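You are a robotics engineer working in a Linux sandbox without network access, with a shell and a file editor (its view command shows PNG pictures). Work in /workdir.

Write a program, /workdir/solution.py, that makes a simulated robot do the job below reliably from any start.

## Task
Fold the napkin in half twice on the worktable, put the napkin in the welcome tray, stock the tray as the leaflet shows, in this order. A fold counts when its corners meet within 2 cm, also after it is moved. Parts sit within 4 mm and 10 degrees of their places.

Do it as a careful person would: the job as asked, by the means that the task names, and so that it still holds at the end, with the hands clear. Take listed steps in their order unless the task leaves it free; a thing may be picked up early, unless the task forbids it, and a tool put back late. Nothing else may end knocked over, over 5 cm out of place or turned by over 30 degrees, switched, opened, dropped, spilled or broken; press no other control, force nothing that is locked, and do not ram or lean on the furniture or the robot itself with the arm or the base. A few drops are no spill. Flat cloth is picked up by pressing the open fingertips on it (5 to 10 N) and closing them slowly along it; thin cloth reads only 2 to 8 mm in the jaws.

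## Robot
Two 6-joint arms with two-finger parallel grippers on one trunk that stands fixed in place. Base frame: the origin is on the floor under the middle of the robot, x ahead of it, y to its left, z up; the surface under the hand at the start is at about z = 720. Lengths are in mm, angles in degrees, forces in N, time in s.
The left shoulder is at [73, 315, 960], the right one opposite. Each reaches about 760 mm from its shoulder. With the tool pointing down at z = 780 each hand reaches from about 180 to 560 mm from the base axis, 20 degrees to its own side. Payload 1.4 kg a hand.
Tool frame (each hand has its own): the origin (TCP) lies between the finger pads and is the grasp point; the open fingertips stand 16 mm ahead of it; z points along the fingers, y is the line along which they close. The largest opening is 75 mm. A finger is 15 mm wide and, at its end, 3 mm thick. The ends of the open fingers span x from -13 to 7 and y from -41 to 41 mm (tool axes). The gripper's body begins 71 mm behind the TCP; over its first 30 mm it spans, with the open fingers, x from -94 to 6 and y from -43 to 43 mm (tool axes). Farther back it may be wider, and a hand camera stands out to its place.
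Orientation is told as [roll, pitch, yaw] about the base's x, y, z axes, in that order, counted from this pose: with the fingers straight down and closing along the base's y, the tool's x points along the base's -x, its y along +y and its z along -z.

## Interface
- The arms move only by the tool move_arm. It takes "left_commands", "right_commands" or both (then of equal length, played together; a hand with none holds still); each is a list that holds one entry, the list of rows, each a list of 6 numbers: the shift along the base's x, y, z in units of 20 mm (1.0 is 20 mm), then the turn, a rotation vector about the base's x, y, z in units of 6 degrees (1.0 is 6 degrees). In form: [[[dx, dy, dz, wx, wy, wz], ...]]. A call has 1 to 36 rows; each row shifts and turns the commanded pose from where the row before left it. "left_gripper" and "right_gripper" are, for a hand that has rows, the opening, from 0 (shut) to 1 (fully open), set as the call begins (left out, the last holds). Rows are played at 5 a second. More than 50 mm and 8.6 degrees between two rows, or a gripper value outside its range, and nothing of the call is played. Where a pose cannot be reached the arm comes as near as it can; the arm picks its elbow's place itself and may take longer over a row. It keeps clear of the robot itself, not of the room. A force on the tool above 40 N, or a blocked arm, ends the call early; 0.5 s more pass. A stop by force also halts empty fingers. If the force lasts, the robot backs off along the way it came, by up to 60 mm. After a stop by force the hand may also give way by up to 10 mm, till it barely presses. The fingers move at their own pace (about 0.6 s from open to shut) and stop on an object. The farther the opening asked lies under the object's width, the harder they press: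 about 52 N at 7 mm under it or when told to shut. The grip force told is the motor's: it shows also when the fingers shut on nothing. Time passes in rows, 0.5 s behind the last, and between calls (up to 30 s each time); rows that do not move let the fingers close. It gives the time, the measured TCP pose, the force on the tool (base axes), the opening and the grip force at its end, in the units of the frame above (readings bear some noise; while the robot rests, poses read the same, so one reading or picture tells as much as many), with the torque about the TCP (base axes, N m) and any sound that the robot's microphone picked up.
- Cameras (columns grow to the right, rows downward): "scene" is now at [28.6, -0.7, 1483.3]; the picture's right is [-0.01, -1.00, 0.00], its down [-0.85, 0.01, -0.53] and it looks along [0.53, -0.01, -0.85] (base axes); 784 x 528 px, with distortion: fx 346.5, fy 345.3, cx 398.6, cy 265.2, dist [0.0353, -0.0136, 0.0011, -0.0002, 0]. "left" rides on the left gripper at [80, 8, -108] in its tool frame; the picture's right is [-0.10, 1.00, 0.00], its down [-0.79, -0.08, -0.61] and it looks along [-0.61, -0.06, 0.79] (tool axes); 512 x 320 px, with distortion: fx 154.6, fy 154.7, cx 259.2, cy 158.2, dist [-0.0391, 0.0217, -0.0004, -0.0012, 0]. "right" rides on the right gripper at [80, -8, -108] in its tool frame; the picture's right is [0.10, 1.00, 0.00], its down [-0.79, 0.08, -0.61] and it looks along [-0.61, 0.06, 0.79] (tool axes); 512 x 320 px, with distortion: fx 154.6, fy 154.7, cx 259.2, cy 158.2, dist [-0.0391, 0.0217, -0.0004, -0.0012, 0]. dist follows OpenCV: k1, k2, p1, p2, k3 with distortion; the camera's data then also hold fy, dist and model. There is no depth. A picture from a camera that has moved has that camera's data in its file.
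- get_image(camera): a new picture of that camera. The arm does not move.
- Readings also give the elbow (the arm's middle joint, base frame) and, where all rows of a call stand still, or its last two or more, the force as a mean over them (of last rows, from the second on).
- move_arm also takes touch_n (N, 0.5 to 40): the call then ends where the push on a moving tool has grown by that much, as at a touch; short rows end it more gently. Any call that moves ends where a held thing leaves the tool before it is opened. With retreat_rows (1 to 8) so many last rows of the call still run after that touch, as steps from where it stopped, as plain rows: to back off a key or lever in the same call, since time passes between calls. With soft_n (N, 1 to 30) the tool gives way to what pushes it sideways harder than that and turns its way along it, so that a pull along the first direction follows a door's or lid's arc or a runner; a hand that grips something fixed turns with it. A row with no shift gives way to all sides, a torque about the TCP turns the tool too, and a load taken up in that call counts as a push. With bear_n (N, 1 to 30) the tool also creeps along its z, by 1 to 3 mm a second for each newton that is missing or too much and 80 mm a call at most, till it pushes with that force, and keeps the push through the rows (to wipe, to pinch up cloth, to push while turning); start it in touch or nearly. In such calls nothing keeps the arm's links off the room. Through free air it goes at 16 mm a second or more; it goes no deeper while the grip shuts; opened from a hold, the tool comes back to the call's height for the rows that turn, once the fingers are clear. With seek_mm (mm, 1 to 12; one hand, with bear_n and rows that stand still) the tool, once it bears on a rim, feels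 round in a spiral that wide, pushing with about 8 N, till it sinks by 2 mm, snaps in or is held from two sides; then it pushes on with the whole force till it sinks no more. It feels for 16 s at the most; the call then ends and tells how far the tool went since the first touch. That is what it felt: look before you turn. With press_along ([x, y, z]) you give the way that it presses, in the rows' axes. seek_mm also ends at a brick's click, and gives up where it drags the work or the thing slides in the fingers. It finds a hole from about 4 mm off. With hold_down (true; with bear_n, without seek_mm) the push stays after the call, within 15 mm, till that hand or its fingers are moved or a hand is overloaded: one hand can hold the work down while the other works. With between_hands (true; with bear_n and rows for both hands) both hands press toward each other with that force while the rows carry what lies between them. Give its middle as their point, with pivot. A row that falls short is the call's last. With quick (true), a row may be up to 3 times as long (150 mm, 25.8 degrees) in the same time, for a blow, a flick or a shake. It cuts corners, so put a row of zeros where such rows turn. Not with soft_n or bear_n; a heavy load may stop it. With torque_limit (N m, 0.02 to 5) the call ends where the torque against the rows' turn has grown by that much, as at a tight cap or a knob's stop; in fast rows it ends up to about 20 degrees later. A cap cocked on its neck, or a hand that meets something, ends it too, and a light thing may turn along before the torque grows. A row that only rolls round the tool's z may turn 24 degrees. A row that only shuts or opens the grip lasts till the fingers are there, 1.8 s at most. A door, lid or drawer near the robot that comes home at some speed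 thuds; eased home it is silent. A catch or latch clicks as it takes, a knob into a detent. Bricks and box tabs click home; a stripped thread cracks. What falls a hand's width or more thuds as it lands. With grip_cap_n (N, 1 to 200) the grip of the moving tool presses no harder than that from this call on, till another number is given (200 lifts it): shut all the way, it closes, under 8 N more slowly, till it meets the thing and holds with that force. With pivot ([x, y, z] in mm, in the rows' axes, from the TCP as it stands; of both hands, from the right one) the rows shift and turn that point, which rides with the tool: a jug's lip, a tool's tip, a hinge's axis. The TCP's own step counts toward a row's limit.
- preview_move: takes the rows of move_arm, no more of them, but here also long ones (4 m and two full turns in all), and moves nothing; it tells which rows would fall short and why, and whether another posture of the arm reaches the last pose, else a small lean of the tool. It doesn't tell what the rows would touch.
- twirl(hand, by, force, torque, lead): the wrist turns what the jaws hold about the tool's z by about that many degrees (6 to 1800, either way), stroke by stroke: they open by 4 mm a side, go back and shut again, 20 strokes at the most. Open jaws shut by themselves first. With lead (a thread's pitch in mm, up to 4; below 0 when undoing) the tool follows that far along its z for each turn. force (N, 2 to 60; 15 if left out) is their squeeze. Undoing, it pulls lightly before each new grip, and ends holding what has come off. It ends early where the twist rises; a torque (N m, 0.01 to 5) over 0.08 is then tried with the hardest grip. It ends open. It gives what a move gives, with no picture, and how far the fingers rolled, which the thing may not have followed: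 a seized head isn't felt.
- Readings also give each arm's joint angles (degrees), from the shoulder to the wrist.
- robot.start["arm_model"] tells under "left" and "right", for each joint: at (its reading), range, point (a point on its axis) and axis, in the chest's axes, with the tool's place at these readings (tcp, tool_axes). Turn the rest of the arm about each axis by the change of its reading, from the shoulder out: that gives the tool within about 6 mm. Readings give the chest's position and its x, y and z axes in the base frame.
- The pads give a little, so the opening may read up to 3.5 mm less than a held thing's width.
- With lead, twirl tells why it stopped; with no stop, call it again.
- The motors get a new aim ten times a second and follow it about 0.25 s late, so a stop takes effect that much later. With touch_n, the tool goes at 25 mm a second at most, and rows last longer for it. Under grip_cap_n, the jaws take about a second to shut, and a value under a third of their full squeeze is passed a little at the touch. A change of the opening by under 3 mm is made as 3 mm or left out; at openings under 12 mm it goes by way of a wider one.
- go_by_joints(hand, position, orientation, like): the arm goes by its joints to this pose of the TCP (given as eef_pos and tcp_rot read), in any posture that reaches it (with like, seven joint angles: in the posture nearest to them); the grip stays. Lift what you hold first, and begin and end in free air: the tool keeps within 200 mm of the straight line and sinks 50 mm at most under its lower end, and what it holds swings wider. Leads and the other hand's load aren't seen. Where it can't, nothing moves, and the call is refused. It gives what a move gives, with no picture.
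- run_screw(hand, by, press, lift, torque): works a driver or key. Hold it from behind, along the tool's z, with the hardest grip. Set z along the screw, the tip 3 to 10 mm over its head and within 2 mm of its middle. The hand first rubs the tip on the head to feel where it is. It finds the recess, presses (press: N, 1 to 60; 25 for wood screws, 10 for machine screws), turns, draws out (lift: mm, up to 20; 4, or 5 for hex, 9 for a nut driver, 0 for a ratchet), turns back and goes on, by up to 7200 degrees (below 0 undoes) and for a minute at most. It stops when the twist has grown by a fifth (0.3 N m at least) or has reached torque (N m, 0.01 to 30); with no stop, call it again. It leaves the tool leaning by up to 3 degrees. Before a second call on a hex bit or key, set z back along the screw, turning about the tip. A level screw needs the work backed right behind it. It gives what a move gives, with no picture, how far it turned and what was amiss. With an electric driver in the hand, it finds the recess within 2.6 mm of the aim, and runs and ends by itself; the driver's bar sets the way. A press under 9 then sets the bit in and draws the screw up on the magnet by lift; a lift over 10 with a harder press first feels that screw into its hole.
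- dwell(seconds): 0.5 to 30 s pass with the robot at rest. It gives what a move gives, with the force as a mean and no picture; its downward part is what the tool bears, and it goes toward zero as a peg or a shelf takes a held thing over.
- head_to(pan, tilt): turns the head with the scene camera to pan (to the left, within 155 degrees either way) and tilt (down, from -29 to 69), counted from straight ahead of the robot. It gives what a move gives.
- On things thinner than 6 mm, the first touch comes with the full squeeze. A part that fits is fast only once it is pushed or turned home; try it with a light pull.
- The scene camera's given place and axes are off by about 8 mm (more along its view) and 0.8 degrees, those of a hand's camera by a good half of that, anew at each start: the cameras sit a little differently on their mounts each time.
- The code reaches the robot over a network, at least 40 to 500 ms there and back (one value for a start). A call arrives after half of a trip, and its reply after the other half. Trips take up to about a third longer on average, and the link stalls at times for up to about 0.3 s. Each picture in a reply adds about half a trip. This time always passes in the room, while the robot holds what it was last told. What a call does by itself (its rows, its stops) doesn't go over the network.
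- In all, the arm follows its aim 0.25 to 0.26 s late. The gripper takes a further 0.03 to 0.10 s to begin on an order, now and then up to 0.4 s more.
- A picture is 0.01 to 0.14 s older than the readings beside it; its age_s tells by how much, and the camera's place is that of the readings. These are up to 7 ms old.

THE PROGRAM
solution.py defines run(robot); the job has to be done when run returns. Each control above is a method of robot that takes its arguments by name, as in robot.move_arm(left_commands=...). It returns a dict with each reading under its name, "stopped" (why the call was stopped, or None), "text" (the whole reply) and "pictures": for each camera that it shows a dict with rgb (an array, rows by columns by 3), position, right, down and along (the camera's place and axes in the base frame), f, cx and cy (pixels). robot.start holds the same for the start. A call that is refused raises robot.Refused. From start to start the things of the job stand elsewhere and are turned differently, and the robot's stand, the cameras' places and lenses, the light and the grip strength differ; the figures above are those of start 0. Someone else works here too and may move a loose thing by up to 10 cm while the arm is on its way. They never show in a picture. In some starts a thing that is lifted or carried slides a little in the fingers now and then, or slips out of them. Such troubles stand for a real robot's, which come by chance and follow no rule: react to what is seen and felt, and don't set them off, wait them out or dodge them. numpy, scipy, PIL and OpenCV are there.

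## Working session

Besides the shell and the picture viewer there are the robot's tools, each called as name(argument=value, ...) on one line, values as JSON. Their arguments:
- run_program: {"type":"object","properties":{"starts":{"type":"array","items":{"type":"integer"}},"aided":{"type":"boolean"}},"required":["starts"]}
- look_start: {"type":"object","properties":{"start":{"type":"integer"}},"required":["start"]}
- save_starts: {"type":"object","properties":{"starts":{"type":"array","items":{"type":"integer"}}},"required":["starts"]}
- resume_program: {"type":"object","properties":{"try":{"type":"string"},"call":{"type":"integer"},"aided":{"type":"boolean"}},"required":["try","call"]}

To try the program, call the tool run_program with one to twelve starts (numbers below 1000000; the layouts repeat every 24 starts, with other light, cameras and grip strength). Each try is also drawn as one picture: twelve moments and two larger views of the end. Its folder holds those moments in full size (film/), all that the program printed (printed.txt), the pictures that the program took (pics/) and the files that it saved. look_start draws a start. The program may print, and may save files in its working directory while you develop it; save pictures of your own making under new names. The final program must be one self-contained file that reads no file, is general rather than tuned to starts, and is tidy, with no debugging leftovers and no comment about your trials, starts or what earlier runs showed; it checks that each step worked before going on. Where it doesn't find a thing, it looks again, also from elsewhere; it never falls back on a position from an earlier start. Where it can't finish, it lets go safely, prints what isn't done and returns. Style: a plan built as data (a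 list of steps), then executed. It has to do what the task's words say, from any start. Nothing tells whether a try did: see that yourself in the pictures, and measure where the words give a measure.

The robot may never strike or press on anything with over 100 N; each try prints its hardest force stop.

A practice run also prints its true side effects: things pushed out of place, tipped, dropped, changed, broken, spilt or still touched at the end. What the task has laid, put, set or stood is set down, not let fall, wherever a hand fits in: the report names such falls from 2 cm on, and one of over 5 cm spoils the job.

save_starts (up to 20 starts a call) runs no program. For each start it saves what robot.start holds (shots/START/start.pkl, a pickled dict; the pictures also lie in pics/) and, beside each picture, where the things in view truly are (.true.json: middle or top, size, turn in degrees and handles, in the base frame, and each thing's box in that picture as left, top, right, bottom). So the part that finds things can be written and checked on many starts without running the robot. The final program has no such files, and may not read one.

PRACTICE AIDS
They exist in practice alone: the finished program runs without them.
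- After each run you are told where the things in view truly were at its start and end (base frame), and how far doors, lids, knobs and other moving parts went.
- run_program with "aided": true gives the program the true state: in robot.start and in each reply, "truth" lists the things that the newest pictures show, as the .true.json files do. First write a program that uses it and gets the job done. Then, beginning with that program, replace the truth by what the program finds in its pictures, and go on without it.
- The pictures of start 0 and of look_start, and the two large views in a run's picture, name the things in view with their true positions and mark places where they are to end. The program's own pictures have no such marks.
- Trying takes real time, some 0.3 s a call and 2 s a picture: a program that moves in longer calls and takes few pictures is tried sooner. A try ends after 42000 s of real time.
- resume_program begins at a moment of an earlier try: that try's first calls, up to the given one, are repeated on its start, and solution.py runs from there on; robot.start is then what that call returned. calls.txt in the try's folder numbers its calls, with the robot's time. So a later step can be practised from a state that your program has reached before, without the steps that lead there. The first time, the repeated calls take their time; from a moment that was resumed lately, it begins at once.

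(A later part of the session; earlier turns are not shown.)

```bash
cd /workdir/dev; cat src/c_arms.py src/d_room.py src/e_tray.py
```

```text
# ---------------------------------------------------------------- the arms

FULL_OPENING = 75.0
TIP = 16.0
SHORT = 'a hand fell short of its way'
# A joint stops this far short of its command, held by friction.
SLACK = np.radians([0.33, 1.12, 0.88, 0.7, 0.56, 0.62])
# In small steps: how far it stops short after turning back, how far it slips on when it does not,
# and the scatter of both.
SLACK_BACK = np.radians([0.24, 1.04, 0.82, 0.62, 0.55, 0.55])
SLIP = np.radians([0.02, 0.03, 0.17, 0.14, 0.08, 0.15])
SCATTER_BACK = np.radians([0.11, 0.33, 0.28, 0.2, 0.14, 0.16])
SCATTER_ON = np.radians([0.11, 0.15, 0.2, 0.2, 0.16, 0.15])
# How far a joint gives way, in radians for a newton millimetre.
GIVE = np.radians([0.72, 0.72, 0.72, 3.0, 3.2, 3.0]) / 1000
# The outlines of the two fingertips in the right hand's picture, in pixels from their apexes,
# and where such an apex is on the tool.
TIP_OUTLINES = [np.array([[-1, 4.3], [-3.2, 4.6], [-6.8, 8.1], [-17.2, 20], [-27.7, 28], [-1.1, 28], [-0.2, 20], [-0.2, 4.6]]),
                np.array([[1.3, 4.3], [-0.5, 4.6], [-1.8, 8.3], [-3.2, 12.3], [-3.6, 28], [23.3, 28], [15.3, 20], [3.1, 4.6]])]
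TIP_APEXES = np.array([[8.4, -38.8, 17.8], [8.4, 38.8, 17.8]])
# Spheres (x, y, z, radius) in the tool's frame: a shut finger, and the rest of the hand with its camera.
FINGER = np.array([[x, r, z, r] for z, back, r in ((14, 2, 2), (7, -8, 2.3), (0, -14, 2.8), (-10, -22, 3.5), (-20, -29, 4.5),
                                                  (-32, -38, 6), (-46, -58, 8), (-60, -80, 11))
                   for x in np.linspace(back, 7 - r, int((7 - back) / (2 * r + 3)) + 2)])
HAND = np.array([[x, y, -87, 17] for x in (-78, -44, -10) for y in (-28, 0, 28)]
                + [[-44, 0, -125, 40], [-66, 0, -166, 42], [-22, 0, -166, 42], [-44, 0, -205, 45]]
                + [[25, 0, -135, 12], [55, 0, -125, 12], [86, 0, -116, 21]])


def find_tip(image, outline, expected):
    """The pixel of a fingertip's apex, dark before a bright ground, and how well it matches."""
    apex = np.array([27 if outline[:, 0].mean() < 0 else 16, 4])
    shape = np.zeros((30 * 8, 44 * 8), np.uint8)
    cv2.fillPoly(shape, [np.round((outline + apex + 0.5) * 8 - 0.5).astype(np.int32)], 255)
    shape = blur(cv2.resize(shape, (44, 30), interpolation=cv2.INTER_AREA), 0.9)
    u, v = np.round(expected - apex - 14).astype(int)
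    score = cv2.matchTemplate(-np.clip(image[v:v + 58, u:u + 72], 70, 160), shape, cv2.TM_CCOEFF_NORMED)
    _, top, _, at = cv2.minMaxLoc(cv2.resize(score, None, fx=10, fy=10, interpolation=cv2.INTER_CUBIC))
    return np.array([u, v]) + apex + (np.array(at) - 4.5) / 10, top


class Arm:
    """One arm: its readings, and what the pictures have taught about where it truly is."""

    def __init__(self, name, start):
        self.name, self.side = name, (1 if name == 'left' else -1)
        self.chain = Chain(start['arm_model'][name], np.array(start['chest position']))
        self.update(start)
        self.lag = np.zeros(6)
        camera = View(start['pictures'][name])
        p, R = self.read
        self.camera = camera.placed(R.T @ (camera.p - p), R.T @ camera.R)
        self.mount = np.zeros(3)
        self.backdrops, self.tips = [], [(None, 0.0)] * 2
        self.fixes = []
        self.weights = None

    def update(self, reply):
        roll, pitch, yaw = reply[self.name + '_tcp_rot']
        self.read = np.array(reply[self.name + '_eef_pos'], float), tool(yaw, -pitch, roll)
        q = np.radians(reply[self.name + '_joint angles'])[JOINTS]
        exact = self.chain.solve(self.read, -3)
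        self.q = exact if exact is not None and np.abs(exact - q).max() < 0.01 else q
        self.opening = reply[self.name + '_opening']
        self.squeeze = reply[self.name + '_finger_force']
        self.force = np.array(reply[self.name + '_contact_force'], float)

    def fit_mount(self, rgb):
        """Shifts the camera on the tool so that the open fingertips are where its pictures show them."""
        self.backdrops.append(rgb[..., 0].astype(np.float32))
        images = self.backdrops[-1], np.percentile(self.backdrops, 85, axis=0).astype(np.float32)
        outlines = TIP_OUTLINES if self.side < 0 else [o * [-1, 1] for o in TIP_OUTLINES[::-1]]
        for i, expected in enumerate(self.camera.project(TIP_APEXES)):
            found = [find_tip(image, outlines[i], expected) for image in images]
            self.tips[i] = max(found + [self.tips[i]], key=lambda tip: tip[1])
        if self.tip_match > 0.8:
            tips = np.array([uv for uv, _ in self.tips])
            self.mount = least_squares(lambda m: np.r_[(self.camera.moved(m).project(TIP_APEXES) - tips).ravel() / 0.3, m / 5],
                                       np.zeros(3)).x
            self.weights = None

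    @property
    def tip_match(self):
        return min(match for _, match in self.tips)

    def _features(self, pose):
        return np.concatenate([pose[0] / 220, pose[1][:, 2] / 0.9, pose[1][:, 0] / 2.0])

    def _plane(self, pose):
        return turn(np.radians(bearing(pose[0] - self.chain.base)) * Z)

    @staticmethod
    def _kernel(a, b):
        d = ((a[:, None] - b[None]) ** 2).sum(-1)
        parts = np.stack([np.ones_like(d), np.exp(-d / 2), np.exp(-d / 0.08)])
        spread = np.array([[6, 7, 0.8]] * 3 + [np.radians([3.5, 1.0, 0.12])] * 3)
        return np.tensordot(spread ** 2, parts, 1)

    def _learn(self):
        """Gaussian-process regression of the true pose's offset from the read one."""
        fixes, offsets, noise = self.fixes[-80:], [], []
        for age, (read, seen, spread) in enumerate(fixes[::-1]):
            R = seen.R @ self.camera.R.T
            lever = -R @ (self.camera.p + self.mount)
            S = self._plane(read).T
            offsets.append(np.r_[S @ (seen.p + lever - read[0]), S @ turn_of(R @ read[1].T)])
            T = np.block([[S, S @ np.cross(np.eye(3), lever).T], [np.zeros((3, 3)), S]])
            stale = np.r_[[1.0] * 3, np.radians([0.15] * 3)] * min(age, 1)
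            noise.append(np.diag(T @ spread @ T.T) * (1 if age else 0.3) + stale ** 2)
        self.places = np.array([self._features(read) for read, _, _ in fixes[::-1]])
        K = self._kernel(self.places, self.places)
        self.weights = np.array([np.linalg.solve(K[k] + np.diag(np.array(noise)[:, k]), np.array(offsets)[:, k])
                                 for k in range(6)])

    def _offset(self, read):
        if not self.fixes:
            return np.zeros(3), np.eye(3)
        if self.weights is None:
            self._learn()
        e = (self._kernel(self._features(read)[None], self.places)[:, 0] * self.weights).sum(1)
        S = self._plane(read)
        return S @ e[:3], turn(S @ e[3:])

    def to_true(self, read):
        shift, spin = self._offset(read)
        return read[0] + shift, spin @ read[1]

    def to_read(self, pose):
        read = pose
        for _ in range(3):
            shift, spin = self._offset(read)
            read = pose[0] - shift, spin.T @ pose[1]
        return read

    @property
    def pose(self):
        return self.to_true(self.read)

    def joints(self, pose, margin=3.0):
        return self.chain.solve(self.to_read(pose), margin)

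    def view_from(self, pose, view):
        return view.placed(pose[0] + pose[1] @ (self.camera.p + self.mount), pose[1] @ self.camera.R)

    def shape(self, q, opening):
        """Spheres that fill the hand and the forearm: their middles and radii."""
        read_p, read_R, P, A = self.chain.frames(q)
        p, R = self.to_true((read_p, read_R))
        fingers = FINGER + [0, opening / 2, 0, 0]
        hand = np.vstack([fingers, fingers * [1, -1, 1, 1], HAND])
        bend = P[3] + 0.73 * turn(0.24 * A[2]) @ (P[2] - P[3])
        links = [*np.linspace(P[3], bend, 5), (bend + P[2]) / 2, P[2], P[4], P[4] + 30 * unit(P[4] - P[5])]
        return np.vstack([p + hand[:, :3] @ R.T, links]), np.r_[hand[:, 3], 45, 40, 40, 40, 50, 50, 50, 36, 36]

    def along_line(self, *poses):
        """The joints' track for straight moves through the poses."""
        track, a = [self.q], self.pose
        for b in poses:
            n = int(max(norm(b[0] - a[0]) / 20, angle_between(a[1], b[1]) / 6)) + 1
            for t in np.arange(1, n + 1) / n:
                q = self.joints(blend(a, b, t), 4.0 if t < 1 else 1.0)
                if q is not None:
                    track.extend(np.linspace(track[-1], q, int(np.abs(q - track[-1]).max() / 0.2) + 2)[1:])
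            if q is None:
                raise Trouble(f'the {self.name} hand cannot reach {b[0].round()}')
            a = b
        return np.array(track)

    def along_joints(self, *stops):
        """The joints' track for even turns through the given joint angles."""
        track = [self.q]
        for q in stops:
            track.extend(np.linspace(track[-1], q, int(np.abs(q - track[-1]).max() / 0.08) + 2)[1:])
        return np.array(track)

    def effort(self, track, pace):
        """For each point of a track, the rows that it takes to get there."""
        poses = [self.chain.pose(q) for q in track]
        steps = [max(norm(b[0] - a[0]) / pace, angle_between(a[1], b[1]) / min(6.0, 0.3 * pace), 1e-6)
                 for a, b in zip(poses, poses[1:])]
        return np.r_[0, np.cumsum(steps)]

    def commands(self, track, pressing, bear):
        """The joint commands that make the joints follow a track in spite of their friction, with the force `bear` on the way."""
        lead = self.lag if pressing else np.clip(self.lag - self.strain(track[0], bear), -1.35 * SLACK, 1.35 * SLACK)
        held, commands = track[0].copy(), [track[0] + self.lag]
        for q in track[1:]:
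            moving = np.abs(q - held) > np.radians(0.04)
            way = np.sign(q - held)
            lead = np.where(moving & (way * lead < 0.7 * SLACK), way * SLACK, lead)
            held = np.where(moving, q, held)
            commands.append(np.clip(q + lead + self.strain(q, bear), self.chain.low + 0.004, self.chain.high - 0.004))
        return np.array(commands)

    def strain(self, q, force):
        """How far the joint commands must lead for the tool to push with a force."""
        if force is None:
            return 0.0
        at, _, P, A = self.chain.frames(q)
        return GIVE * (np.cross(A, at - P) @ force)

    def fine_command(self, goal, stiffness):
        """The joint command for a last small correction. Only joints that do more good than harm take part."""
        p, R = self.to_read(goal)
        at, Rat, P, A = self.chain.frames(self.q)
        J = np.vstack([np.cross(A, at - P).T, A.T]) * stiffness[:, None]
        e = np.r_[p - at, turn_of(R @ Rat.T)] * stiffness
        choices = []
        for used in itertools.product((False, True), repeat=6):
            K = J * used
            step = np.linalg.solve(K.T @ K + 300 * np.eye(6), K.T @ e)
            onward = step * self.lag > 0.6 * SLACK_BACK * np.abs(step)
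            scatter = K * np.where(onward, SCATTER_ON, SCATTER_BACK)
            choices.append((norm(e - K @ step) ** 2 + 0.7 * (scatter ** 2).sum(), step, onward))
        _, step, onward = min(choices, key=lambda c: c[0])
        way = np.sign(step)
        back = way * (SLACK_BACK + 0.5 * np.clip(way * self.lag + SLACK_BACK, -0.006, 0.002))
        lead = np.where(onward, self.lag - way * np.minimum(SLIP, 0.5 * np.abs(step)), back)
        return self.q + step + np.where(step == 0, self.lag, lead)


def resampled(track, marks, at):
    return np.array([np.interp(at, marks, column) for column in track.T]).T


def rows_between(poses):
    return np.array([np.r_[(b[0] - a[0]) / 20, np.degrees(turn_of(b[1] @ a[1].T)) / 6] for a, b in zip(poses, poses[1:])])


class Body:
    """The robot: moves in true poses, and pictures with their true cameras."""

    def __init__(self, robot):
        self.robot = robot
        self.left, self.right = Arm('left', robot.start), Arm('right', robot.start)
        self.arms = (self.left, self.right)

    def call(self, control, **arguments):
        try:
            reply = getattr(self.robot, control)(**arguments)
        except self.robot.Refused as refusal:
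            raise Trouble(f'{control} was refused: {refusal}')
        if 'left_eef_pos' in reply:
            for arm in self.arms:
                arm.update(reply)
        return reply

    def picture(self, camera):
        return View(self.call('get_image', camera=camera)['pictures'][camera])

    def play(self, tracks, pace=35.0, rest=1, grips=None, push=None, bear=None, pressing=False, loaded=False, **options):
        """Plays joint tracks together, at about `pace` mm a row. Returns why they ended early, if they did.

        The forces in `push` are built up in the rows of `rest`. With `pressing` a push that the hands already exert is kept.
        `loaded` hands may be held back by what they touch.
        """
        efforts = {arm: arm.effort(track, pace) for arm, track in tracks.items()}
        n = int(np.ceil(1.2 * max(e[-1] for e in efforts.values())))
        t = np.linspace(0, 1, n + 1)
        t = np.r_[t - 0.1 * np.sin(2 * np.pi * t) * min(1, 6 / n), np.ones(rest)]
        paths = {arm: resampled(track, efforts[arm], t * efforts[arm][-1]) for arm, track in tracks.items()}
        commands = {arm: arm.commands(path, pressing, bear) for arm, path in paths.items()}
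        if push is not None:
            for arm, c in commands.items():
                c[-rest:] += np.linspace(0, 1, rest + 1)[1:, None] * arm.strain(tracks[arm][-1], push[arm])
        while True:
            rows = {arm: rows_between([arm.chain.pose(q) for q in c]) for arm, c in commands.items()}
            too_long = np.flatnonzero(np.any([(np.linalg.norm(r[:, :3], axis=1) > 2.4) | (np.linalg.norm(r[:, 3:], axis=1) > 1.4)
                                              for r in rows.values()], axis=0))
            if not len(too_long):
                break
            commands = {arm: np.insert(c, too_long + 1, (c[too_long] + c[too_long + 1]) / 2, axis=0) for arm, c in commands.items()}
        count = len(next(iter(rows.values())))
        for part in np.array_split(np.arange(count), (count + 35) // 36):
            arguments = {arm.name + '_commands': [r[part].tolist()] for arm, r in rows.items()}
            arguments.update({arm.name + '_gripper': float(np.clip(g / FULL_OPENING, 0, 1)) for arm, g in (grips or {}).items()})
            reply = self.call('move_arm', **arguments, **options)
            if reply['stopped'] or 'out of reach' in reply['text']:
                for arm in tracks:
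                    arm.lag = np.zeros(6)
                return reply['stopped'] or SHORT
        for arm in tracks:
            arm.lag = commands[arm][-1] - arm.q
            if not pressing and not loaded and bear is None:
                steps = np.diff(paths[arm][max(n - 4, 0):n + 1], axis=0)
                last = steps.sum(0)
                sure = (np.abs(last) > np.radians(1.0)) & (np.abs(steps).sum(0) < 1.01 * np.abs(last))
                give = np.radians(0.3)
                middle, half = np.where(sure, np.sign(last) * SLACK, 0), np.where(sure, give, SLACK + give)
                arm.lag = np.clip(arm.lag, middle - half, middle + half)
        return None

    def follow(self, tracks, **options):
        """Plays joint tracks that have to run to about their end."""
        why = self.play(tracks, **options)
        if why and (why != SHORT or any(norm(arm.chain.pose(track[-1])[0] - arm.read[0]) > 25 for arm, track in tracks.items())):
            raise Trouble(why)

    def move(self, ways, **options):
        """Straight moves through poses, for one arm or both."""
        self.follow({arm: arm.along_line(*poses) for arm, poses in ways.items()}, **options)

    def settle(self, goals, within=1.0, rounds=4, upright=0.5, degrees=1.5):
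        """Small moves until the hands are at their goals. `upright` weighs errors in height."""
        stiffness = np.r_[1, 1, upright, [np.degrees(within / degrees)] * 3]
        for _ in range(rounds):
            errors = {arm: np.r_[goal[0] - arm.pose[0], turn_of(goal[1] @ arm.pose[1].T)] * stiffness
                      for arm, goal in goals.items()}
            commands = {arm: arm.fine_command(goals[arm], stiffness) for arm, e in errors.items()
                        if max(norm(e[:3]), norm(e[3:])) > within}
            arguments = {}
            for arm, command in commands.items():
                path = np.linspace(arm.q + arm.lag, command, 3)
                if np.abs(path[-1] - path[0]).max() > 1e-4:
                    rows = rows_between([arm.chain.pose(q) for q in path[[0, 1, 2, 2]]])
                    arguments[arm.name + '_commands'] = [rows.tolist()]
            if not arguments:
                return
            stopped = self.call('move_arm', **arguments)['stopped']
            for arm, command in commands.items():
                arm.lag = np.zeros(6) if stopped else np.clip(command - arm.q, -2 * SLACK, 2 * SLACK)

    def grip(self, openings, rows=2, **options):
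        arguments = {}
        for arm, opening in openings.items():
            arguments[arm.name + '_commands'] = [[[0.0] * 6] * rows]
            arguments[arm.name + '_gripper'] = float(np.clip(opening / FULL_OPENING, 0, 1))
        return self.call('move_arm', **arguments, **options)

    def look(self, arm, table, covered):
        """A hand's picture with its true camera. Its match with the map teaches the arm where it is."""
        given = self.picture(arm.name)
        R = given.R @ arm.camera.R.T
        read = given.p - R @ arm.camera.p, R
        if arm.opening > FULL_OPENING - 0.5 and len(arm.backdrops) < 16:
            arm.fit_mount(given.rgb)
        guess = arm.view_from(arm.to_true(read), given)
        settled = len(arm.fixes) > 2
        view, fit, spread = table.locate(guess, covered, not arm.fixes)
        if arm.fixes and fit < 0.6 and not settled:
            view, fit, spread = table.locate(guess, covered, True)
        close = norm(view.p - guess.p) < 25 and angle_between(view.R, guess.R) < 3
        self.last_fit = fit, view, guess, spread
        if fit > 0.62 and (close or not settled or fit > 0.8):
            arm.fixes.append((read, view, spread * (0.3 / (1.1 - fit)) ** -2))
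            arm.weights = None
        return arm.view_from(arm.to_true(read), given)
# ---------------------------------------------------------------- solids and clearances


@dataclass
class Solid:
    """A box, or a cylinder along its own z."""
    centre: np.ndarray
    axes: np.ndarray
    half: np.ndarray
    round: bool = False

    def distance(self, points):
        c = np.abs((points - self.centre) @ self.axes)
        d = np.stack([np.hypot(c[..., 0], c[..., 1]), c[..., 2]], -1) - self.half[1:] if self.round else c - self.half
        return np.linalg.norm(np.maximum(d, 0), axis=-1) + np.minimum(d.max(-1), 0)

    def corners(self):
        return self.centre + (np.array(list(itertools.product((-1, 1), repeat=3))) * self.half) @ self.axes.T


def block(low, high):
    return Solid((np.array(low) + high) / 2, np.eye(3), (np.array(high) - low) / 2)


def furniture(table):
    """The robot's platform and the cabinets beside the table."""
    (near, right), (_, left) = table.low, table.high
    return [block([-300, -430, 600], [186, 430, 872]),
            block([near + 280, left, 600], [1500, 1500, 865]), block([near + 280, -1500, 600], [1500, right, 865])]


def clearance(spheres, solids):
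    middles, radii = spheres
    return min([(solid.distance(middles) - radii).min() for solid in solids], default=1e3)


def gap_between(a, b):
    return (np.linalg.norm(a[0][:, None] - b[0][None], axis=-1) - a[1][:, None] - b[1][None]).min()


def hidden(eye, table, solids):
    """The cells of the map that solids hide from a point above."""
    mask = np.zeros(table.known.shape, np.uint8)
    for solid in solids:
        d = solid.corners() - eye
        cells = ((eye + d * (TABLE_Z - eye[2]) / d[:, 2:])[:, :2] - table.low) / CELL
        cv2.fillConvexPoly(mask, cv2.convexHull(np.round(cells[:, ::-1]).astype(np.int32)), 1)
    return mask > 0
# ---------------------------------------------------------------- the tray

TRAY_HALF = np.array([114.0, 178.0])
RIM = 8.0
RIM_Z = 748.0
BED_Z = 726.0
BED_LONG = 214.0


@dataclass
class Tray:
    """The welcome tray. In its own axes x runs along the rack's rows and y points to the rack."""
    centre: np.ndarray
    yaw: float

    @property
    def axes(self):
        return turn(np.radians(self.yaw) * Z)

    def at(self, x, y, z):
        return at_height(self.centre + self.axes @ [x, y, 0], z)

    @property
    def bed(self):
        return self.at(0, RIM + BED_LONG / 2 - TRAY_HALF[1], BED_Z)

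    def solids(self):
        w, h = TRAY_HALF
        boxes = [(-w, RIM - w, -h, h), (w - RIM, w, -h, h), (-w, w, -h, RIM - h), (-w, w, RIM + BED_LONG - h, h)]
        return [Solid(self.at((a + b) / 2, (c + d) / 2, (TABLE_Z + RIM_Z) / 2), self.axes, np.array([b - a, d - c, RIM_Z - TABLE_Z]) / 2)
                for a, b, c, d in boxes]
```

```bash
cd /workdir/dev; cat src/k_hands.py hs.py mock.py
```

```text
# ---------------------------------------------------------------- moving about

# The point of the shut fingers that touches the table.
NIB = np.array([5.0, 0.0, 13.0])
TRAVEL_Z = 880.0
ARM_GAP = 24.0


def nib_of(pose):
    return pose[0] + pose[1] @ NIB


def by_nib(point, R):
    return point - R @ NIB, R


class Worker:
    """The robot at its table: pictures, and ways through the room."""

    def __init__(self, robot):
        self.body = Body(robot)
        self.left, self.right = self.arms = self.body.arms
        self.head = self.table = self.covered = None

    def solids(self):
        return furniture(self.table) + self.things() if self.table else []

    def other(self, arm):
        return self.right if arm is self.left else self.left

    def room(self, arm, q, opening):
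        """How far an arm is from the things around it, and all of it but the fingers from the table."""
        middles, radii = arm.shape(q, opening)
        return min(clearance((middles, radii), self.solids()), (middles[:, 2] - radii)[2 * len(FINGER):].min() - TABLE_Z)

    def leaned(self, arm, point, R, margin=7.0, least=-30, room=-1e3, opening=30.0):
        """The pose with the nib at a point, leaned outward from `R` as little as reach and room allow."""
        axis = np.cross(unit(flat(point) - arm.chain.base), Z)
        for lean in sorted(range(least, 90, 5), key=abs):
            pose = by_nib(point, turn(np.radians(lean) * axis) @ R)
            q = arm.joints(pose, margin=margin)
            if q is not None and (room < 0 or self.room(arm, q, opening) > room):
                return pose
        raise Trouble(f'the {arm.name} hand cannot reach {point.round()}')

    @staticmethod
    def gap(poses, opening):
        """How far hands at these poses are from each other."""
        shapes = [arm.shape(arm.joints(pose, margin=1), opening) for arm, pose in poses.items()]
        return gap_between(*shapes) if len(shapes) > 1 else np.inf

    def raised(self, arm, pose, by):
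        try:
            return self.leaned(arm, nib_of(pose) + by * Z, pose[1], 5.0, room=10.0)
        except Trouble:
            return self.leaned(arm, nib_of(pose) + by * Z, pose[1], 3.0)

    def tracks_apart(self, tracks):
        """Whether the arms keep clear of each other when they follow these tracks together."""
        shapes = []
        for arm in self.arms:
            track = tracks.get(arm, np.array([arm.q, arm.q]))
            marks = arm.effort(track, 40)
            shapes.append([arm.shape(q, arm.opening) for q in resampled(track, marks, np.linspace(0, marks[-1], 16))])
        gaps = [gap_between(*two) for two in zip(*shapes)]
        return min(gaps) > min(ARM_GAP + 12, gaps[0], gaps[-1]) - 4

    def way_over(self, arm, goal, aside):
        """A joint track to a pose, over everything that stands on the table, that comes in from `aside` mm to the arm's side."""
        ends = [arm.pose, goal] + [self.leaned(arm, nib_of(goal) + aside * arm.side * Y, goal[1], 3.0)] * (aside > 0)
        for extra in (0, 40, 80, 130, 180):
            start, end, *beside = [self.raised(arm, pose, max(TRAVEL_Z + extra - nib_of(pose)[2], 0)) for pose in ends]
            over = arm.along_joints(*[arm.joints(pose, margin=1) for pose in (start, *beside, end)])
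            if min(clearance(arm.shape(q, FULL_OPENING), self.solids()) for q in over[min(2, len(over) - 1)::2]) > 12:
                break
        down = [arm.joints(blend(end, goal, t), margin=1) for t in (0.5, 1)]
        return arm.along_joints(*over[1:], *[q for q in down if q is not None])

    def part_hands(self):
        """Moves the hands apart, one at a time, where they block each other."""
        for arm, attempt in itertools.product(self.arms, range(3)):
            other, moves = self.other(arm), []
            for way in map(unit, itertools.product((-1, 0, 1), (0, arm.side), (0, 1))):
                pose = shifted(arm.pose, 35 * way)
                q = arm.joints(pose)
                if q is not None and way.any() and clearance(arm.shape(q, arm.opening), self.solids()) > 3:
                    moves.append((gap_between(arm.shape(q, arm.opening), other.shape(other.q, other.opening)), q))
            for _, q in sorted(moves, key=lambda move: -move[0])[:5]:
                if not self.body.play({arm: arm.along_joints(q)}, pace=15):
                    break

    def travel(self, goals, grips=None):
        try:
            self.go_over(goals, grips)
        except Trouble:
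            self.part_hands()
            self.go_over(goals, grips)

    def go_over(self, goals, grips):
        """Takes hands to poses by their joints."""
        low = [arm for arm in goals if nib_of(arm.pose)[2] < TRAVEL_Z - 15]
        if low:
            self.body.move({arm: [self.raised(arm, arm.pose, TRAVEL_Z - nib_of(arm.pose)[2])] for arm in low}, rest=0)
        for aside in (0, 80, 160):
            tracks = {arm: self.way_over(arm, goal, aside) for arm, goal in goals.items()}
            if self.tracks_apart(tracks):
                return self.body.follow(tracks, pace=40, grips=grips)
            for a, b in itertools.permutations(goals, 2):
                if self.tracks_apart({a: tracks[a]}) and self.tracks_apart({a: tracks[a][[-1, -1]], b: tracks[b]}):
                    for arm in (a, b):
                        self.body.follow({arm: tracks[arm]}, pace=40, grips=grips and {arm: grips[arm]})
                    return None
        self.body.move({arm: [self.leaned(arm, nib_of(arm.pose) + 120 * arm.side * Y, arm.pose[1], 3.0)] for arm in goals})
        self.body.follow({arm: self.way_over(arm, goal, 160) for arm, goal in goals.items()}, pace=40, grips=grips)

    def park(self, *arms):
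        """Takes hands out of the head's view of the table."""
        goals = {arm: (np.array([150, arm.side * 555, 1000.0]), tool(arm.side * 70, 10)) for arm in arms or self.arms}
        goals = {arm: goal for arm, goal in goals.items() if norm(goal[0] - arm.pose[0]) > 40}
        if goals:
            self.travel(goals)

    def overview(self):
        return self.body.picture('scene').placed(self.head.p, self.head.R)

    def look(self, arm):
        return self.body.look(arm, self.table, self.covered)
"""dev harness: logging wrappers round the built module"""
import sys,pickle,time,os,traceback
sys.path.insert(0,'/workdir/dev')
import sol
from sol import *
np.set_printoptions(precision=1,suppress=True,linewidth=200)
_F=None; STATE=dict(n=0,t=0,truth=None,t0=time.time(),pics=[])
def log(*a):
    global _F
    if _F is None: _F=open('log.txt','w')
    _F.write(f"[{STATE['n']} {STATE['t']:.0f}s {time.time()-STATE['t0']:.0f}r] "+' '.join(str(x) for x in a)+'\n');_F.flush()
_call=Body.call
def call(self,control,**k):
    r=_call(self,control,**k); STATE['n']+=1; self.last=r if 'left_eef_pos' in r else getattr(self,'last',None); STATE['t']=r.get('time_s',STATE['t'])
    if r.get('truth') is not None: STATE['truth']=r['truth']
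    if control!='preview_move':
      for l in r['text'].split('\n'):
        if any(w in l for w in('reach','sound','touch','left the','slip','heard')): log('   !',l[:160])
    if r['stopped']: log('   stopped',r['stopped'])
    return r
Body.call=call
def truth(name):
    T=[t for t in STATE['truth'] or [] if t['name']==name and 'centre' in t]
    return T[0] if T else None
def ypl(R):
    a=Rotation.from_matrix(R@DOWN.T).as_euler('xyz',degrees=True); return np.array([a[2],-a[1],a[0]])
def keep(view,tag,**k):
    STATE['pics'].append(dict(n=STATE['n'],view=view,tag=tag,truth=STATE['truth'],**k))
_look=Body.look
def look(self,arm,*a,**k):
    v=_look(self,arm,*a,**k); fit,w,g,sp=self.last_fit
    log(f'  look {arm.name} fit {fit:.2f} innov',w.p-g.p,np.degrees(turn_of(w.R@g.R.T)),'resid',w.p-v.p,'at',arm.pose[0],ypl(arm.pose[1]),'mount',arm.mount,f'{arm.tip_match:.2f}')
    keep(v,arm.name,pose=arm.pose,read=arm.read,opening=arm.opening,fit=fit,raw=w)
    return v
Body.look=look
def dump(): pickle.dump(STATE['pics'],open('pics.pkl','wb'))
def guarded(f):
    def run(robot):
        if 'arm_model' not in robot.start:
            pass
        try: f(robot)
        except Exception: log(traceback.format_exc()); print('EXC',traceback.format_exc()[-300:])
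        finally: dump()
    return run

def setup(robot):
    """aided dev start: park, level, map in the true frame"""
    b=Body(robot)
    b.play({a:a.along_joints(a.joints(park(a))) for a in b.arms}); b.call('head_to',pan=0,tilt=58)
    head,mid=level_on_table(b.picture('scene'))
    off=flat(mid-[t for t in STATE['truth'] if t['name']=='worktable'][0]['top'][:2]); log('map off',off)
    head=head.moved(-off); M=TableMap(mid-off[:2])
    t=truth('welcome tray'); d=(M.points-t['centre'])@turn(np.radians(t['yaw'])*Z)
    cov=(abs(d[...,0])<140)&(abs(d[...,1])<200); M.add(head,cov)
    return b,head,M,cov
def park(a): return np.array([150,a.side*555,1000.]),tool(a.side*70,10)
def startno(): return int(os.getcwd().split('start')[-1])

def tsolids():
    if STATE.get('sid') is not STATE['all']: STATE['sid']=STATE['all']; STATE['sol']=_tsolids()
    return STATE['sol']
def _tsolids():
    out=[]
    for t in STATE['all']:
        if 'centre' in t and 'size' in t and t['name']!='napkin':
            R=turn(np.radians(t['yaw'])*Z); h=np.array(t['size'])/2; c=np.array(t['centre'])
            if t.get('tilt',0)>45: h=np.array([h[2],h[2],h[0]]) if 'flask' not in t['name'] else np.array([45,45,20])
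            if t['name']=='welcome tray': out+=Tray(c,t['yaw']).solids(); continue
            if 'leaflet' in t['name']: out.append(Solid(c+[50,0,0],R,h-[0,50,0])); continue
            out.append(Solid(c,R,h))
    return out
def aided(cls,robot):
    class W(cls):
        def things(s): return tsolids()
    globals()['W']=W; W.__qualname__='W'; W.__module__='hs'
    w=W(robot); w.park(); w.body.call('head_to',pan=0,tilt=58)
    head,mid=level_on_table(w.body.picture('scene')); STATE['all']=STATE['truth']
    off=flat(mid-[t for t in STATE['truth'] if t['name']=='worktable'][0]['top'][:2]); log('map off',off)
    w.head=head.moved(-off); w.table=M=TableMap(mid-off[:2])
    t=truth('welcome tray'); d=(M.points-t['centre'])@turn(np.radians(t['yaw'])*Z)
    w.covered=(abs(d[...,0])<122)&(abs(d[...,1])<186); M.add(w.head,w.covered)
    w.N=N=np.array(truth('napkin')['centre'])
    for d,z,yaw in [((-90,135),900,25),((-40,135),890,-10),((-100,125),800,-20)]:
        w.travel({a:w.leaned(a,at_height(N+[d[0],a.side*d[1],0],z),tool(-a.side*yaw)) for a in w.arms})
        for a in w.arms: w.look(a)
    return w
def save(w,name):
    r=w.body.robot; w.body.robot=w.body.last=None; pickle.dump((w.__dict__,STATE['all']),open(name+'.pkl','wb')); w.body.robot=r; log('SAVED',name,'after call',STATE['n'])
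def resumed(cls,robot,path):
    class W(cls):
        def things(s): return tsolids()
    w=W.__new__(W); w.__dict__,STATE['all']=pickle.load(open(path,'rb')); w.body.robot=robot; return w
def nap(tag=''):
    t=truth('napkin')
    if t: log('NAP',tag,t['top_z'],t['lies_open'],np.array(t['own_corners']).astype(int).tolist())
    return t
if hasattr(sol,'Worker'):
    _ov=Worker.overview
    def ov(s):
        v=_ov(s); keep(v,'scene'); nap(); return v
    Worker.overview=ov
    _gr=Body.grip
    def gr(s,o,*a,**k):
        r=_gr(s,o,*a,**k); log('  grip',*[f'{x.name} {x.opening} {x.squeeze}N nib {nib_of(x.pose)} {ypl(x.pose[1])} F {x.force}' for x in o]); return r
    Body.grip=gr
def variant():
    L=open('/workdir/dev/variants.txt').read().strip().split('\n'); open('/workdir/dev/variants.txt','w').write('\n'.join(L[1:])); log('VARIANT',L[0]); return eval(L[0])
def OC(): return np.array(truth('napkin')['own_corners'],float)
def gaps():
    oc=OC(); return [round(norm(oc[i]-oc[j])) for i,j in ((0,1),(2,3),(1,2),(3,0),(0,2),(1,3))]
def hooks(w):
    def hook(tag,pinches=None):
        if tag=='plan':
            STATE['pics'][-1]['poses']=[p.pose for p in pinches.values()]; log('PLAN',[(p.point.round(),round(p.yaw),p.lean) for p in pinches.values()]); return
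        log('  ',tag,*[f'{a.name[0]} open {a.opening} nib {nib_of(a.pose)}' for a in w.arms])
        if tag in('hang','over','down'): w.overview(); STATE['pics'][-1]['tag']=tag
        if tag in ('hang',):
            for a in w.arms:
                if a.opening<74 or nib_of(a.pose)[2]<740: keep(w.body.picture(a.name),'h'+tag)
    sol.HOOK=hook
def see(w,tag):
    c=w.see_cloth(); STATE['pics'][-1]['cloth']=c; log('SEE',tag,'area',round(c.area/NAPKIN**2,2),'sides',c.sides().round(),'true',truth('napkin')['lies_open'],gaps(),OC()[:,2]-720); return c
def ccw():
    oc=OC(); oc[:,2]=720; return oc[np.argsort([bearing(p-oc.mean(0)) for p in oc])]

def ttray():
    t=[t for t in STATE['all'] if t['name']=='welcome tray' and 'centre' in t][0]; return Tray(np.array(t['centre']),t['yaw'])
def old_resumed(cls,robot,path,start):
    w=resumed(cls,robot,path); s=pickle.load(open(f'/workdir/shots/{start}/start.pkl','rb'))
    for a in w.arms:
        a.chain=Chain(s['arm_model'][a.name],np.array(s['chest position'])); a.weights=None
    w.body.call('dwell',seconds=.5); return w
"""offline kinematic stand-in for the robot"""
import sys,json,pickle; sys.path.insert(0,'/workdir/dev')
import sol
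from sol import *
import hs
import traceback
NAMES=['finger']*2*len(FINGER)+['body']*9+['neck','m1','m2','wrist','rod','rod','cam']+['fore']*7+['mot']*2
class Mock:
    class Refused(Exception): pass
    def __init__(s,n):
        s.start=pickle.load(open(f'/workdir/shots/{n%24}/start.pkl','rb')); s.arms={k:Arm(k,s.start) for k in('left','right')}
        s.cmd={k:a.read for k,a in s.arms.items()}; s.qc={k:a.q.copy() for k,a in s.arms.items()}; s.open={k:75. for k in s.arms}
        s.t=0; s.solids=lambda:[]; s.held=1.5; s.reset()
    def reset(s): s.gap=s.room=1e3; s.j3=1e3; s.short=0
    def reply(s,text=''):
        r=dict(stopped=None,text=text,time_s=s.t)
        for k,a in s.arms.items():
            p,R=a.chain.pose(a.q); y=hs.ypl(R); q=np.zeros(7); q[JOINTS]=np.degrees(a.q)
            r.update({k+'_eef_pos':p,k+'_tcp_rot':[y[2],-y[1],y[0]],k+'_joint angles':q,k+'_opening':s.open[k],k+'_finger_force':20,k+'_contact_force':[0,0,0]})
        return r
    def head_to(s,**k): return s.reply()
    def dwell(s,**k): return s.reply()
    def move_arm(s,**k):
        c0=dict(s.cmd); text=''; n=max(len(k.get(a+'_commands',[[]])[0]) for a in s.arms); assert 1<=n<=36; s.t+=n/5+.8
        for h in s.arms:
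            if h+'_gripper' in k: s.open[h]=k[h+'_gripper']*75 or s.held
        for i in range(n):
            for h,a in s.arms.items():
                if h+'_commands' not in k: continue
                r=np.array(k[h+'_commands'][0][i]); assert norm(r[:3])<=(7.5 if k.get("quick") else 2.5) and norm(r[3:])<=8.6/6,r
                c=s.cmd[h]=s.cmd[h][0]+20*r[:3],turn(np.radians(6*r[3:]))@s.cmd[h][1]; q=a.chain.solve(c,0)
                if q is None: text='out of reach'; s.short+=1; s.short==1 and print('SHORT',h,i,n,np.degrees(s.qc[h]).round(),c[0].round(),hs.ypl(c[1]).round(),'belief err',s.w and [(x.chain.pose(x.q+x.lag)[0]-c0[h][0]).round() for x in s.w.arms if x.name==h],[f.name for f in traceback.extract_stack() if 'sol.py' in f.filename][-6:-2]); s.cmd[h]=a.chain.pose(s.qc[h]); continue
                s.qc[h]=q; a.q=np.clip(a.q,q-SLACK,q+SLACK); s.j3=min(s.j3,np.degrees(q[2]))
            S=[a.shape(a.q,s.open[h]) for h,a in s.arms.items()]; g=gap_between(*S); s.near(S)
            if g<s.gap: s.gap=g; a,b=S; D=np.linalg.norm(a[0][:,None]-b[0][None],axis=-1)-a[1][:,None]-b[1][None]; i_,j_=np.unravel_index(D.argmin(),D.shape); s.gapwhy=[NAMES[i_],NAMES[j_],a[0][i_].round()]+[f'{f.name}:{f.lineno}' for f in traceback.extract_stack()][-8:-4]
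        return s.reply(text)
    def near(s,S):
        for (c,r),h in zip(S,s.arms):
            for j,x in enumerate(s.solids()):
                d=x.distance(c+max(0,718-c[:,2].min())*Z)-r
                if d.min()<s.room:
                    s.room=d.min(); s.why=f"({h} {NAMES[d.argmin()]} vs {j}@{x.centre.round()} nib {nib_of(s.arms[h].chain.pose(s.arms[h].q)).round()} in {[f.name for f in traceback.extract_stack() if 'sol.py' in f.filename][-7:-3]})"
    def report(s):
        r=f'gap {s.gap:.0f} {s.gapwhy if s.gap<32 else ""} room {s.room:.0f} {s.why if s.room<4 else ""} j3 {s.j3:.0f} short {s.short} t {s.t:.0f}'; s.reset(); return r
def true_things(n):
    T=json.load(open(f'/workdir/shots/{n%24}/pics/000_scene.true.json')); return T if isinstance(T,list) else T['things']
def worker(cls,n,all_=None):
    hs.log=lambda *a:None
    m=Mock(n); hs.STATE['all']=T=all_ or true_things(n)
    class W(cls):
        def things(s): return hs.tsolids()
        def look(s,arm): pass
    w=W(m); w.table=TableMap(np.array([t for t in T if t['name']=='worktable'][0]['top'][:2])); m.solids=w.solids; m.w=w
    w.covered=np.zeros_like(w.table.known); return w,m
```

```bash
cd /workdir/dev; cat src/m_napkin.py | head -330
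```

```text
# ---------------------------------------------------------------- handling the napkin

HALF = NAPKIN / 2
RIDGE_INSET = 17.0
P = dict(op1=44, f1=8, cap=8, low=14, roll1=20, roll2=20, ahead2=210, fs=10, reach=95, insf=16, insc=14, opf=72, opc=44, ff=20, fc=10, out=0.6)


@dataclass
class Pinch:
    """Where the fingertips meet the cloth, and the hand's yaw, opening and lean there."""
    point: np.ndarray
    yaw: float
    opening: float = 50.0
    lean: float = 0.0
    cost: float = 0.0
    press: float = 8.0
    squeeze: float = 60.0

    @property
    def pose(self):
        return by_nib(self.point, tool(self.yaw, self.lean))


@dataclass
class Lay:
    """A planned lift of the napkin through the stops of `rise`, and its way down through the points of `slope`.

    A stop gives, for each hand, the point of its nib and its orientation. `across` points from the right hand to the left.
    """
    pinches: dict
    rise: list
    across: np.ndarray
    widest: float
    slope: list
    rolls: tuple = (0,) * 12

    def stop(self, middle, span, roll=0.0):
        return {arm: (middle + arm.side * span / 2 * self.across, turn(np.radians(roll) * Y) @ R) for arm, (_, R) in self.rise[-1].items()}

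    def descent(self, span):
        return [self.stop(point, span, roll) for point, roll in zip(self.slope, self.rolls)]


class ClothWork(Worker):
    """Pinching, hanging and laying cloth."""

    grips = ()
    failures = ()

    def see_cloth(self):
        self.park()
        view = self.overview()
        self.table.add(view, self.covered)
        self.free = ~hidden(1e6 * Z, self.table, self.things()) & ~self.covered
        return find_cloth(view, self.table, grow(hidden(view.p, self.table, self.things()), 1))

    def is_free(self, middle, way, long, wide, spare=4):
        d = (self.table.points[::3, ::3] - middle) @ np.array([way, np.cross(Z, way)]).T
        inside = (np.abs(d) < [long / 2, wide / 2]).all(-1)
        return (inside & ~self.free[::3, ::3]).sum() < spare

    def pinch_options(self, arm, wish, spread, leans):
        """Pinches like the wished one that an arm can make with both fingertips on the table, each with the arm's shape."""
        options, out = [], bearing(wish.point - arm.chain.base)
        for change, flip in itertools.product(range(-spread, spread + 1, 10), (0, 180)):
            yaw, last = out + wrap(wish.yaw + change + flip - out), None
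            for lean in sorted(leans, key=abs) if abs(yaw - out) < (90 if spread > 20 else 130) else []:
                if spread > 20 and last is not None and lean < last + 15:
                    continue
                cost = (change / (5 + spread / 4)) ** 2 + (lean / 35) ** 2 + (lean / 36) ** 6 + (abs(yaw - out) / 100) ** 4
                pinch = replace(wish, yaw=yaw, lean=lean, cost=cost)
                q = arm.joints(shifted(pinch.pose, -8 * Z), margin=9)
                if q is not None and clearance(arm.shape(q, wish.opening), self.solids()) > 5 and self.can_rise(arm, pinch.pose):
                    last = lean
                    options.append((pinch, arm.shape(q, wish.opening)))
        return options

    def can_rise(self, arm, pose):
        try:
            return all(self.leaned(arm, nib_of(pose) + by * Z, pose[1], 7.0) for by in (70, 170))
        except Trouble:
            return False

    def choose_pinches(self, wishes, spread, leans=range(-25, 41, 5)):
        """The best pinches like the wished ones that the hands can make together."""
        if sum(arm.side * wish.point[1] for arm, wish in wishes.items()) < -40 and len(wishes) > 1:
            return None
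        options = [self.pinch_options(arm, wish, spread, leans) for arm, wish in wishes.items()]
        best, least = None, np.inf
        for choice in sorted(itertools.product(*options), key=lambda c: sum(pinch.cost for pinch, _ in c)):
            pinches, shapes = zip(*choice)
            cost = sum(pinch.cost for pinch in pinches)
            if cost > least:
                break
            gap = gap_between(*shapes) if len(shapes) > 1 else np.inf
            cost += 0.2 * max(ARM_GAP + 12 - gap, 0)
            if gap > ARM_GAP and cost < least:
                best, least = dict(zip(wishes, pinches)), cost
        return best

    def holding(self, stop, margins=(11.0,)):
        """Poses for a stop, leaned as reach and room need it."""
        for margin, gap, least in itertools.product(margins, (ARM_GAP + 10, ARM_GAP), (-30, 10, 20, 30, 40)):
            try:
                poses = {arm: self.leaned(arm, point, R, margin, least, margin, 4.0) for arm, (point, R) in stop.items()}
            except Trouble:
                continue
            if self.gap(poses, 5) > gap - 11 + margin:
                return poses
        raise Trouble('the hands cannot hold the napkin there')

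    def carry(self, stops, **options):
        poses = [self.holding(stop, (11.0, 7.0, 3.0)) for stop in stops]
        self.body.move({arm: [p[arm] for p in poses] for arm in stops[0]}, **options)

    def approach(self, pinches):
        """Brings open fingertips to just above the cloth. Returns the poses in which they will touch it."""
        self.travel({arm: self.raised(arm, pinch.pose, 70) for arm, pinch in pinches.items()},
                    {arm: pinch.opening for arm, pinch in pinches.items()})
        for arm in pinches:
            self.look(arm)
        poses = {arm: self.leaned(arm, pinch.point, pinch.pose[1], 6.0) for arm, pinch in pinches.items()}
        hover = {arm: shifted(pose, 12 * Z) for arm, pose in poses.items()}
        self.body.move({arm: [pose] for arm, pose in hover.items()}, pace=18)
        self.body.settle(hover, within=1.2, rounds=3, degrees=1.0)
        return poses

    def pinch(self, pinches, lift=25.0):
        """Presses open fingertips on the cloth, shuts them and lifts. A light press takes the upper layer, a firm one all."""
        poses, like = self.approach(pinches), next(iter(pinches.values()))
        self.body.move({arm: [shifted(pose, -2 * Z)] for arm, pose in poses.items()}, pace=8, rest=3, push={arm: -pinch.press * (Z + P['out'] * flat(poses[arm][1][:, 2])) for arm, pinch in pinches.items()}, pressing=True)
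        HOOK('pressed', poses)
        for _ in range(2):
            if not self.body.grip({arm: 0 for arm in poses}, rows=int(4 + max(arm.opening for arm in poses) / 6), grip_cap_n=like.squeeze)['stopped']:
                break
        HOOK('shut')
        self.body.move({arm: [self.raised(arm, pose, lift)] for arm, pose in poses.items()}, pace=15)
        HOOK('lifted')
        self.check_held(poses)

    @staticmethod
    def holds_cloth(arm):
        return 0.3 < arm.opening < 24 and arm.squeeze > 1

    def check_held(self, arms):
        if not all(map(self.holds_cloth, arms)):
            raise Trouble('the napkin is not in the fingers')

    def let_go(self, arms, opening=30):
        if arms:
            self.grips = [nib_of(arm.pose) for arm in arms]
            self.body.grip({arm: max(opening, arm.opening) for arm in arms}, rows=3)
            self.body.move({arm: [self.raised(arm, arm.pose, 35), self.raised(arm, shifted(arm.pose, 20 * arm.side * Y), 70)]
                            for arm in arms}, pace=20, rest=0)

    def stretch(self, lay):
        """Moves the hands apart till the cloth between them is taut. Returns how far apart they are."""
        def span():
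            return (nib_of(self.left.pose) - nib_of(self.right.pose)) @ lay.across

        top = np.mean([point for point, _ in lay.rise[-1].values()], axis=0)
        while span() < lay.widest - 6:
            before, step = span(), min(lay.widest / 8, lay.widest - span())
            self.carry([lay.stop(top, before + step)], pace=10, pressing=True)
            self.check_held(self.arms)
            if span() < before + 0.5 * step:
                break
        return span()

    def plan_lay(self, pinches, slope, across, widest=0.0, follow=None, rolls=(0,) * 12):
        """How to lift the napkin and draw it down a slope, with the hands abreast along `across`.

        The hands turn by the share `follow` of the cloth's turn; without it they turn as suits their reach.
        """
        middle = np.mean([pinch.point for pinch in pinches.values()], axis=0)
        top = at_height((middle + slope[0]) / 2, slope[0][2])
        line = sum(arm.side * (pinch.point - middle) for arm, pinch in pinches.items())
        spin = wrap(bearing(across) - bearing(line)) if widest else 0.0
        span = widest and np.clip(0.95 * norm(line), min(160, widest - 8), widest - 8)
        for share in (follow,) if follow else (1.0, 0.6, 0.2):
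            rise = [{} for _ in range(4)]
            for arm, pinch in pinches.items():
                yaw, lean = pinch.yaw + share * spin, pinch.lean
                if not follow:
                    yaw, lean = -arm.side * share * np.clip(-arm.side * (pinch.yaw + spin), -35, 110), 0
                for stop, t, up in zip(rise, (0.1, 0.4, 0.7, 1), (0.45, 0.75, 0.9, 1)):
                    aside = arm.side * (norm(line) + t * (span - norm(line))) / 2 * heading(bearing(line) + t * spin)
                    stop[arm] = (middle + (top - middle) * [t, t, up] + aside,
                                 tool(pinch.yaw + t * (yaw - pinch.yaw), pinch.lean + t * (lean - pinch.lean)))
            lay = Lay(pinches, rise, heading(bearing(line) + spin), widest, slope, rolls)
            try:
                for stop in [stop for apart in {span, widest} for stop in lay.descent(apart)[::-1] + [lay.stop(top, apart)]] + rise:
                    self.holding(stop)
                for a, b in itertools.pairwise(lay.descent(span)):
                    self.holding({arm: blend(a[arm], b[arm], 0.5) for arm in a}, (7.0,))
                return lay
            except Trouble:
                continue
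        return None

    def lay(self, lay):
        """Takes hold of the napkin, hangs it and lays it down again."""
        HOOK('plan', lay.pinches)
        arms = list(lay.pinches)
        try:
            self.pinch(lay.pinches)
            self.carry(lay.rise, pace=28)
            self.check_held(arms)
            span = self.stretch(lay) - lay.widest / 80 if lay.widest else 0
            self.carry(lay.descent(span)[:1], pace=22, rest=3, loaded=True)
            self.check_held(arms)
            HOOK('hang')
            self.carry(lay.descent(span)[1:], pace=18, loaded=True)
            HOOK('down')
            self.failures = ()
        except Trouble:
            self.failures += (lay.pinches,)
            self.sink([arm for arm in arms if self.holds_cloth(arm)])
            raise
        finally:
            self.let_go([arm for arm in arms if arm.opening < 20 or nib_of(arm.pose)[2] < TABLE_Z + 40])

    def sink(self, arms):
        """Takes hands that still hold cloth down to the middle of the free table, if they can get there."""
        try:
            if arms and max(nib_of(arm.pose)[2] for arm in arms) > TABLE_Z + 45:
                place, middle = self.free_places()[0], np.mean([nib_of(arm.pose) for arm in arms], axis=0)
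                self.carry([{arm: (at_height(place + nib_of(arm.pose) - middle, z), arm.pose[1]) for arm in arms}
                            for z in (middle[2], TABLE_Z + 20)], pace=25, loaded=True)
        except Trouble:
            pass

    def free_places(self):
        """Middles of free patches of table for the open napkin, the roomiest and handiest first."""
        wish, found = np.array([self.table.low[0] + 168, 0, TABLE_Z]), []
        taken = np.pad(~self.free, 1, constant_values=True).astype(np.float32)
        for spare in (120, 100, 80, 60, 40, 20, 0, -20, -40):
            cells = ((NAPKIN + np.array([spare, min(spare, 30)])) / CELL).astype(int)
            blocked = cv2.boxFilter(taken, -1, tuple(cells), normalize=False, borderType=cv2.BORDER_REPLICATE)[1:-1, 1:-1]
            places = self.table.points[blocked < 25]
            if len(places):
                cost = np.linalg.norm((places - wish) * [3, 1, 1], axis=1) - spare - min(spare, 40)
                found.append((cost.min(), places[cost.argmin()]))
        if not found:
            raise Trouble('there is no room for the napkin on the table')
        return [place for _, place in sorted(found, key=lambda f: f[0])]


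class NapkinWork(ClothWork):
    """Spreading and folding the napkin."""

    def long_slope(self, end, way, length):
        """A slope that starts as far back as there is room."""
        room = end[0] - max(self.table.low[0] - 45, 185) if way[0] > 0 else self.table.low[0] + 345 - end[0]
        start = end - way * min(room / abs(way[0]), 1.4 * length)
        return [start + (length + 60) * Z, start + (length + 15) * Z, (start + end) / 2 + (length / 2 + 10) * Z, end + 5 * Z]

    def was_held(self, bend):
        return any(norm(flat(bend.point - grip)) < 80 for grip in self.grips)

    def two_hand_spreads(self, cloth):
        """Lays that take the napkin by the ends of a hem and draw it out with that hem in front."""
        choices = []
        for merit, start, end in cloth.hems()[:8] if cloth.area > 0.3 * NAPKIN ** 2 else cloth.far_sides():
            if min(start.hold[0][0], end.hold[0][0]) > self.table.low[0] + 15:
                merit -= 250 * (self.was_held(start) and self.was_held(end))
                for side, bends in ((1, (end, start)), (-1, (start, end))):
                    spin = abs(wrap(90 * side - bearing(end.point - start.point)))
                    if spin < 125:
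                        choices.append((merit - np.interp(cloth.area / NAPKIN ** 2, [0.5, 0.8], [0.2, 1.2]) * spin - 10 * side, side, bends))
        for _, side, bends in sorted(choices, key=lambda choice: -choice[0])[:14]:
            wishes = {arm: Pinch(*bend.hold) for arm, bend in zip(self.arms, bends)}
            pinches = self.is_new(wishes) and self.choose_pinches(wishes, 80)
            for place in self.free_places()[:3] if pinches else []:
                end = place + side * (HALF - 8) * X
                if side > 0 and self.dips()[0] > 0:
                    yield self.plan_lay(pinches, self.over_edge(end, NAPKIN - 14, 130), Y, NAPKIN - 8)
                yield self.plan_lay(pinches, self.long_slope(end, side * X, NAPKIN - 14), Y, NAPKIN - 8)

    def is_new(self, wishes):
        """Whether these pinches differ from those that have failed since the napkin last moved."""
        return not any(failed.keys() == wishes.keys() and all(norm(failed[arm].point - wish.point) < 12 for arm, wish in wishes.items())
                       for failed in self.failures)

    def one_hand_spreads(self, cloth):
        """Lays that take the napkin by a sharp tip and draw it out along the diagonal."""
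        bends = [bend for bend in cloth.bends() if bend.hold[0][0] > self.table.low[0] + 15]
        for bend in sorted(bends, key=lambda bend: bend.angle - 60 * cloth.squareness(bend) + 80 * self.was_held(bend))[:4]:
            for arm in sorted(self.arms, key=lambda arm: -arm.side * bend.point[1]):
                wishes = {arm: Pinch(*bend.hold)}
                pinches = self.is_new(wishes) and self.choose_pinches(wishes, 80)
                way = heading(45 * arm.side)
                for place in self.free_places()[:3] if pinches else []:
                    yield self.plan_lay(pinches, self.long_slope(place + 160 * way, way, 1.15 * NAPKIN), Y)

    def spread_once(self, cloth, one_hand=False):
        """Takes some of the folds out of the napkin by hanging it."""
        two, one = self.two_hand_spreads(cloth), self.one_hand_spreads(cloth)
        self.lay(first(itertools.chain(one, two) if one_hand else itertools.chain(two, one), 'the napkin offers no place to take it by'))

    def in_order(self, cloth):
        """The napkin's corners, counter-clockwise, with the side that was last held between the second and the third."""
        corners = cloth.corners()
        k = np.linalg.norm((corners + np.roll(corners, -1, axis=0)) / 2 - np.mean(self.grips, axis=0), axis=1).argmin()
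        return np.roll(corners, 1 - k, axis=0)

    def lies_open(self, cloth):
        a, b, c, d = self.in_order(cloth)
        return (cloth.area > 0.9 * NAPKIN ** 2 and abs(norm(a - d) - NAPKIN) < 10 and min(norm(b - a), norm(c - d)) > NAPKIN - 22
                and abs(unit(b - a + c - d)[0]) > 0.85)

    def over_edge(self, end, hanging, dip):
        """The way for hanging cloth down in front of the table and then over the edge, which strokes it flat."""
        near = self.table.low[0]
        x = max(near - 55, 204)
        return [np.array([x, end[1], TABLE_Z + z]) for x, z in
                ((x, hanging + 45), (x, hanging - dip), (near + 25, 0.6 * (hanging - dip)), (end[0] - 40, 16), (end[0], 6))]

    def dips(self):
        """How far hanging cloth may be let down in front of the table."""
        return (60, -15) if self.table.low[0] > 245 else (-15,)

    def abreast(self, wishes, leans):
        return self.choose_pinches(dict(zip(self.arms, sorted(wishes, key=lambda wish: -wish.point[1]))), 0, leans)

    def lanes(self, wide, long):
        """Middles of free lanes from the table's near edge: roomy ones near the robot's middle first."""
        x, found = self.table.low[0] + long / 2 + 8, []
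        for spare, y in itertools.product((60, 30, 10, -10), sorted(range(-220, 221, 5), key=abs)):
            if all(abs(y - other) >= 20 for other in found) and self.is_free(np.array([x, y, TABLE_Z]), X, long, wide + spare):
```

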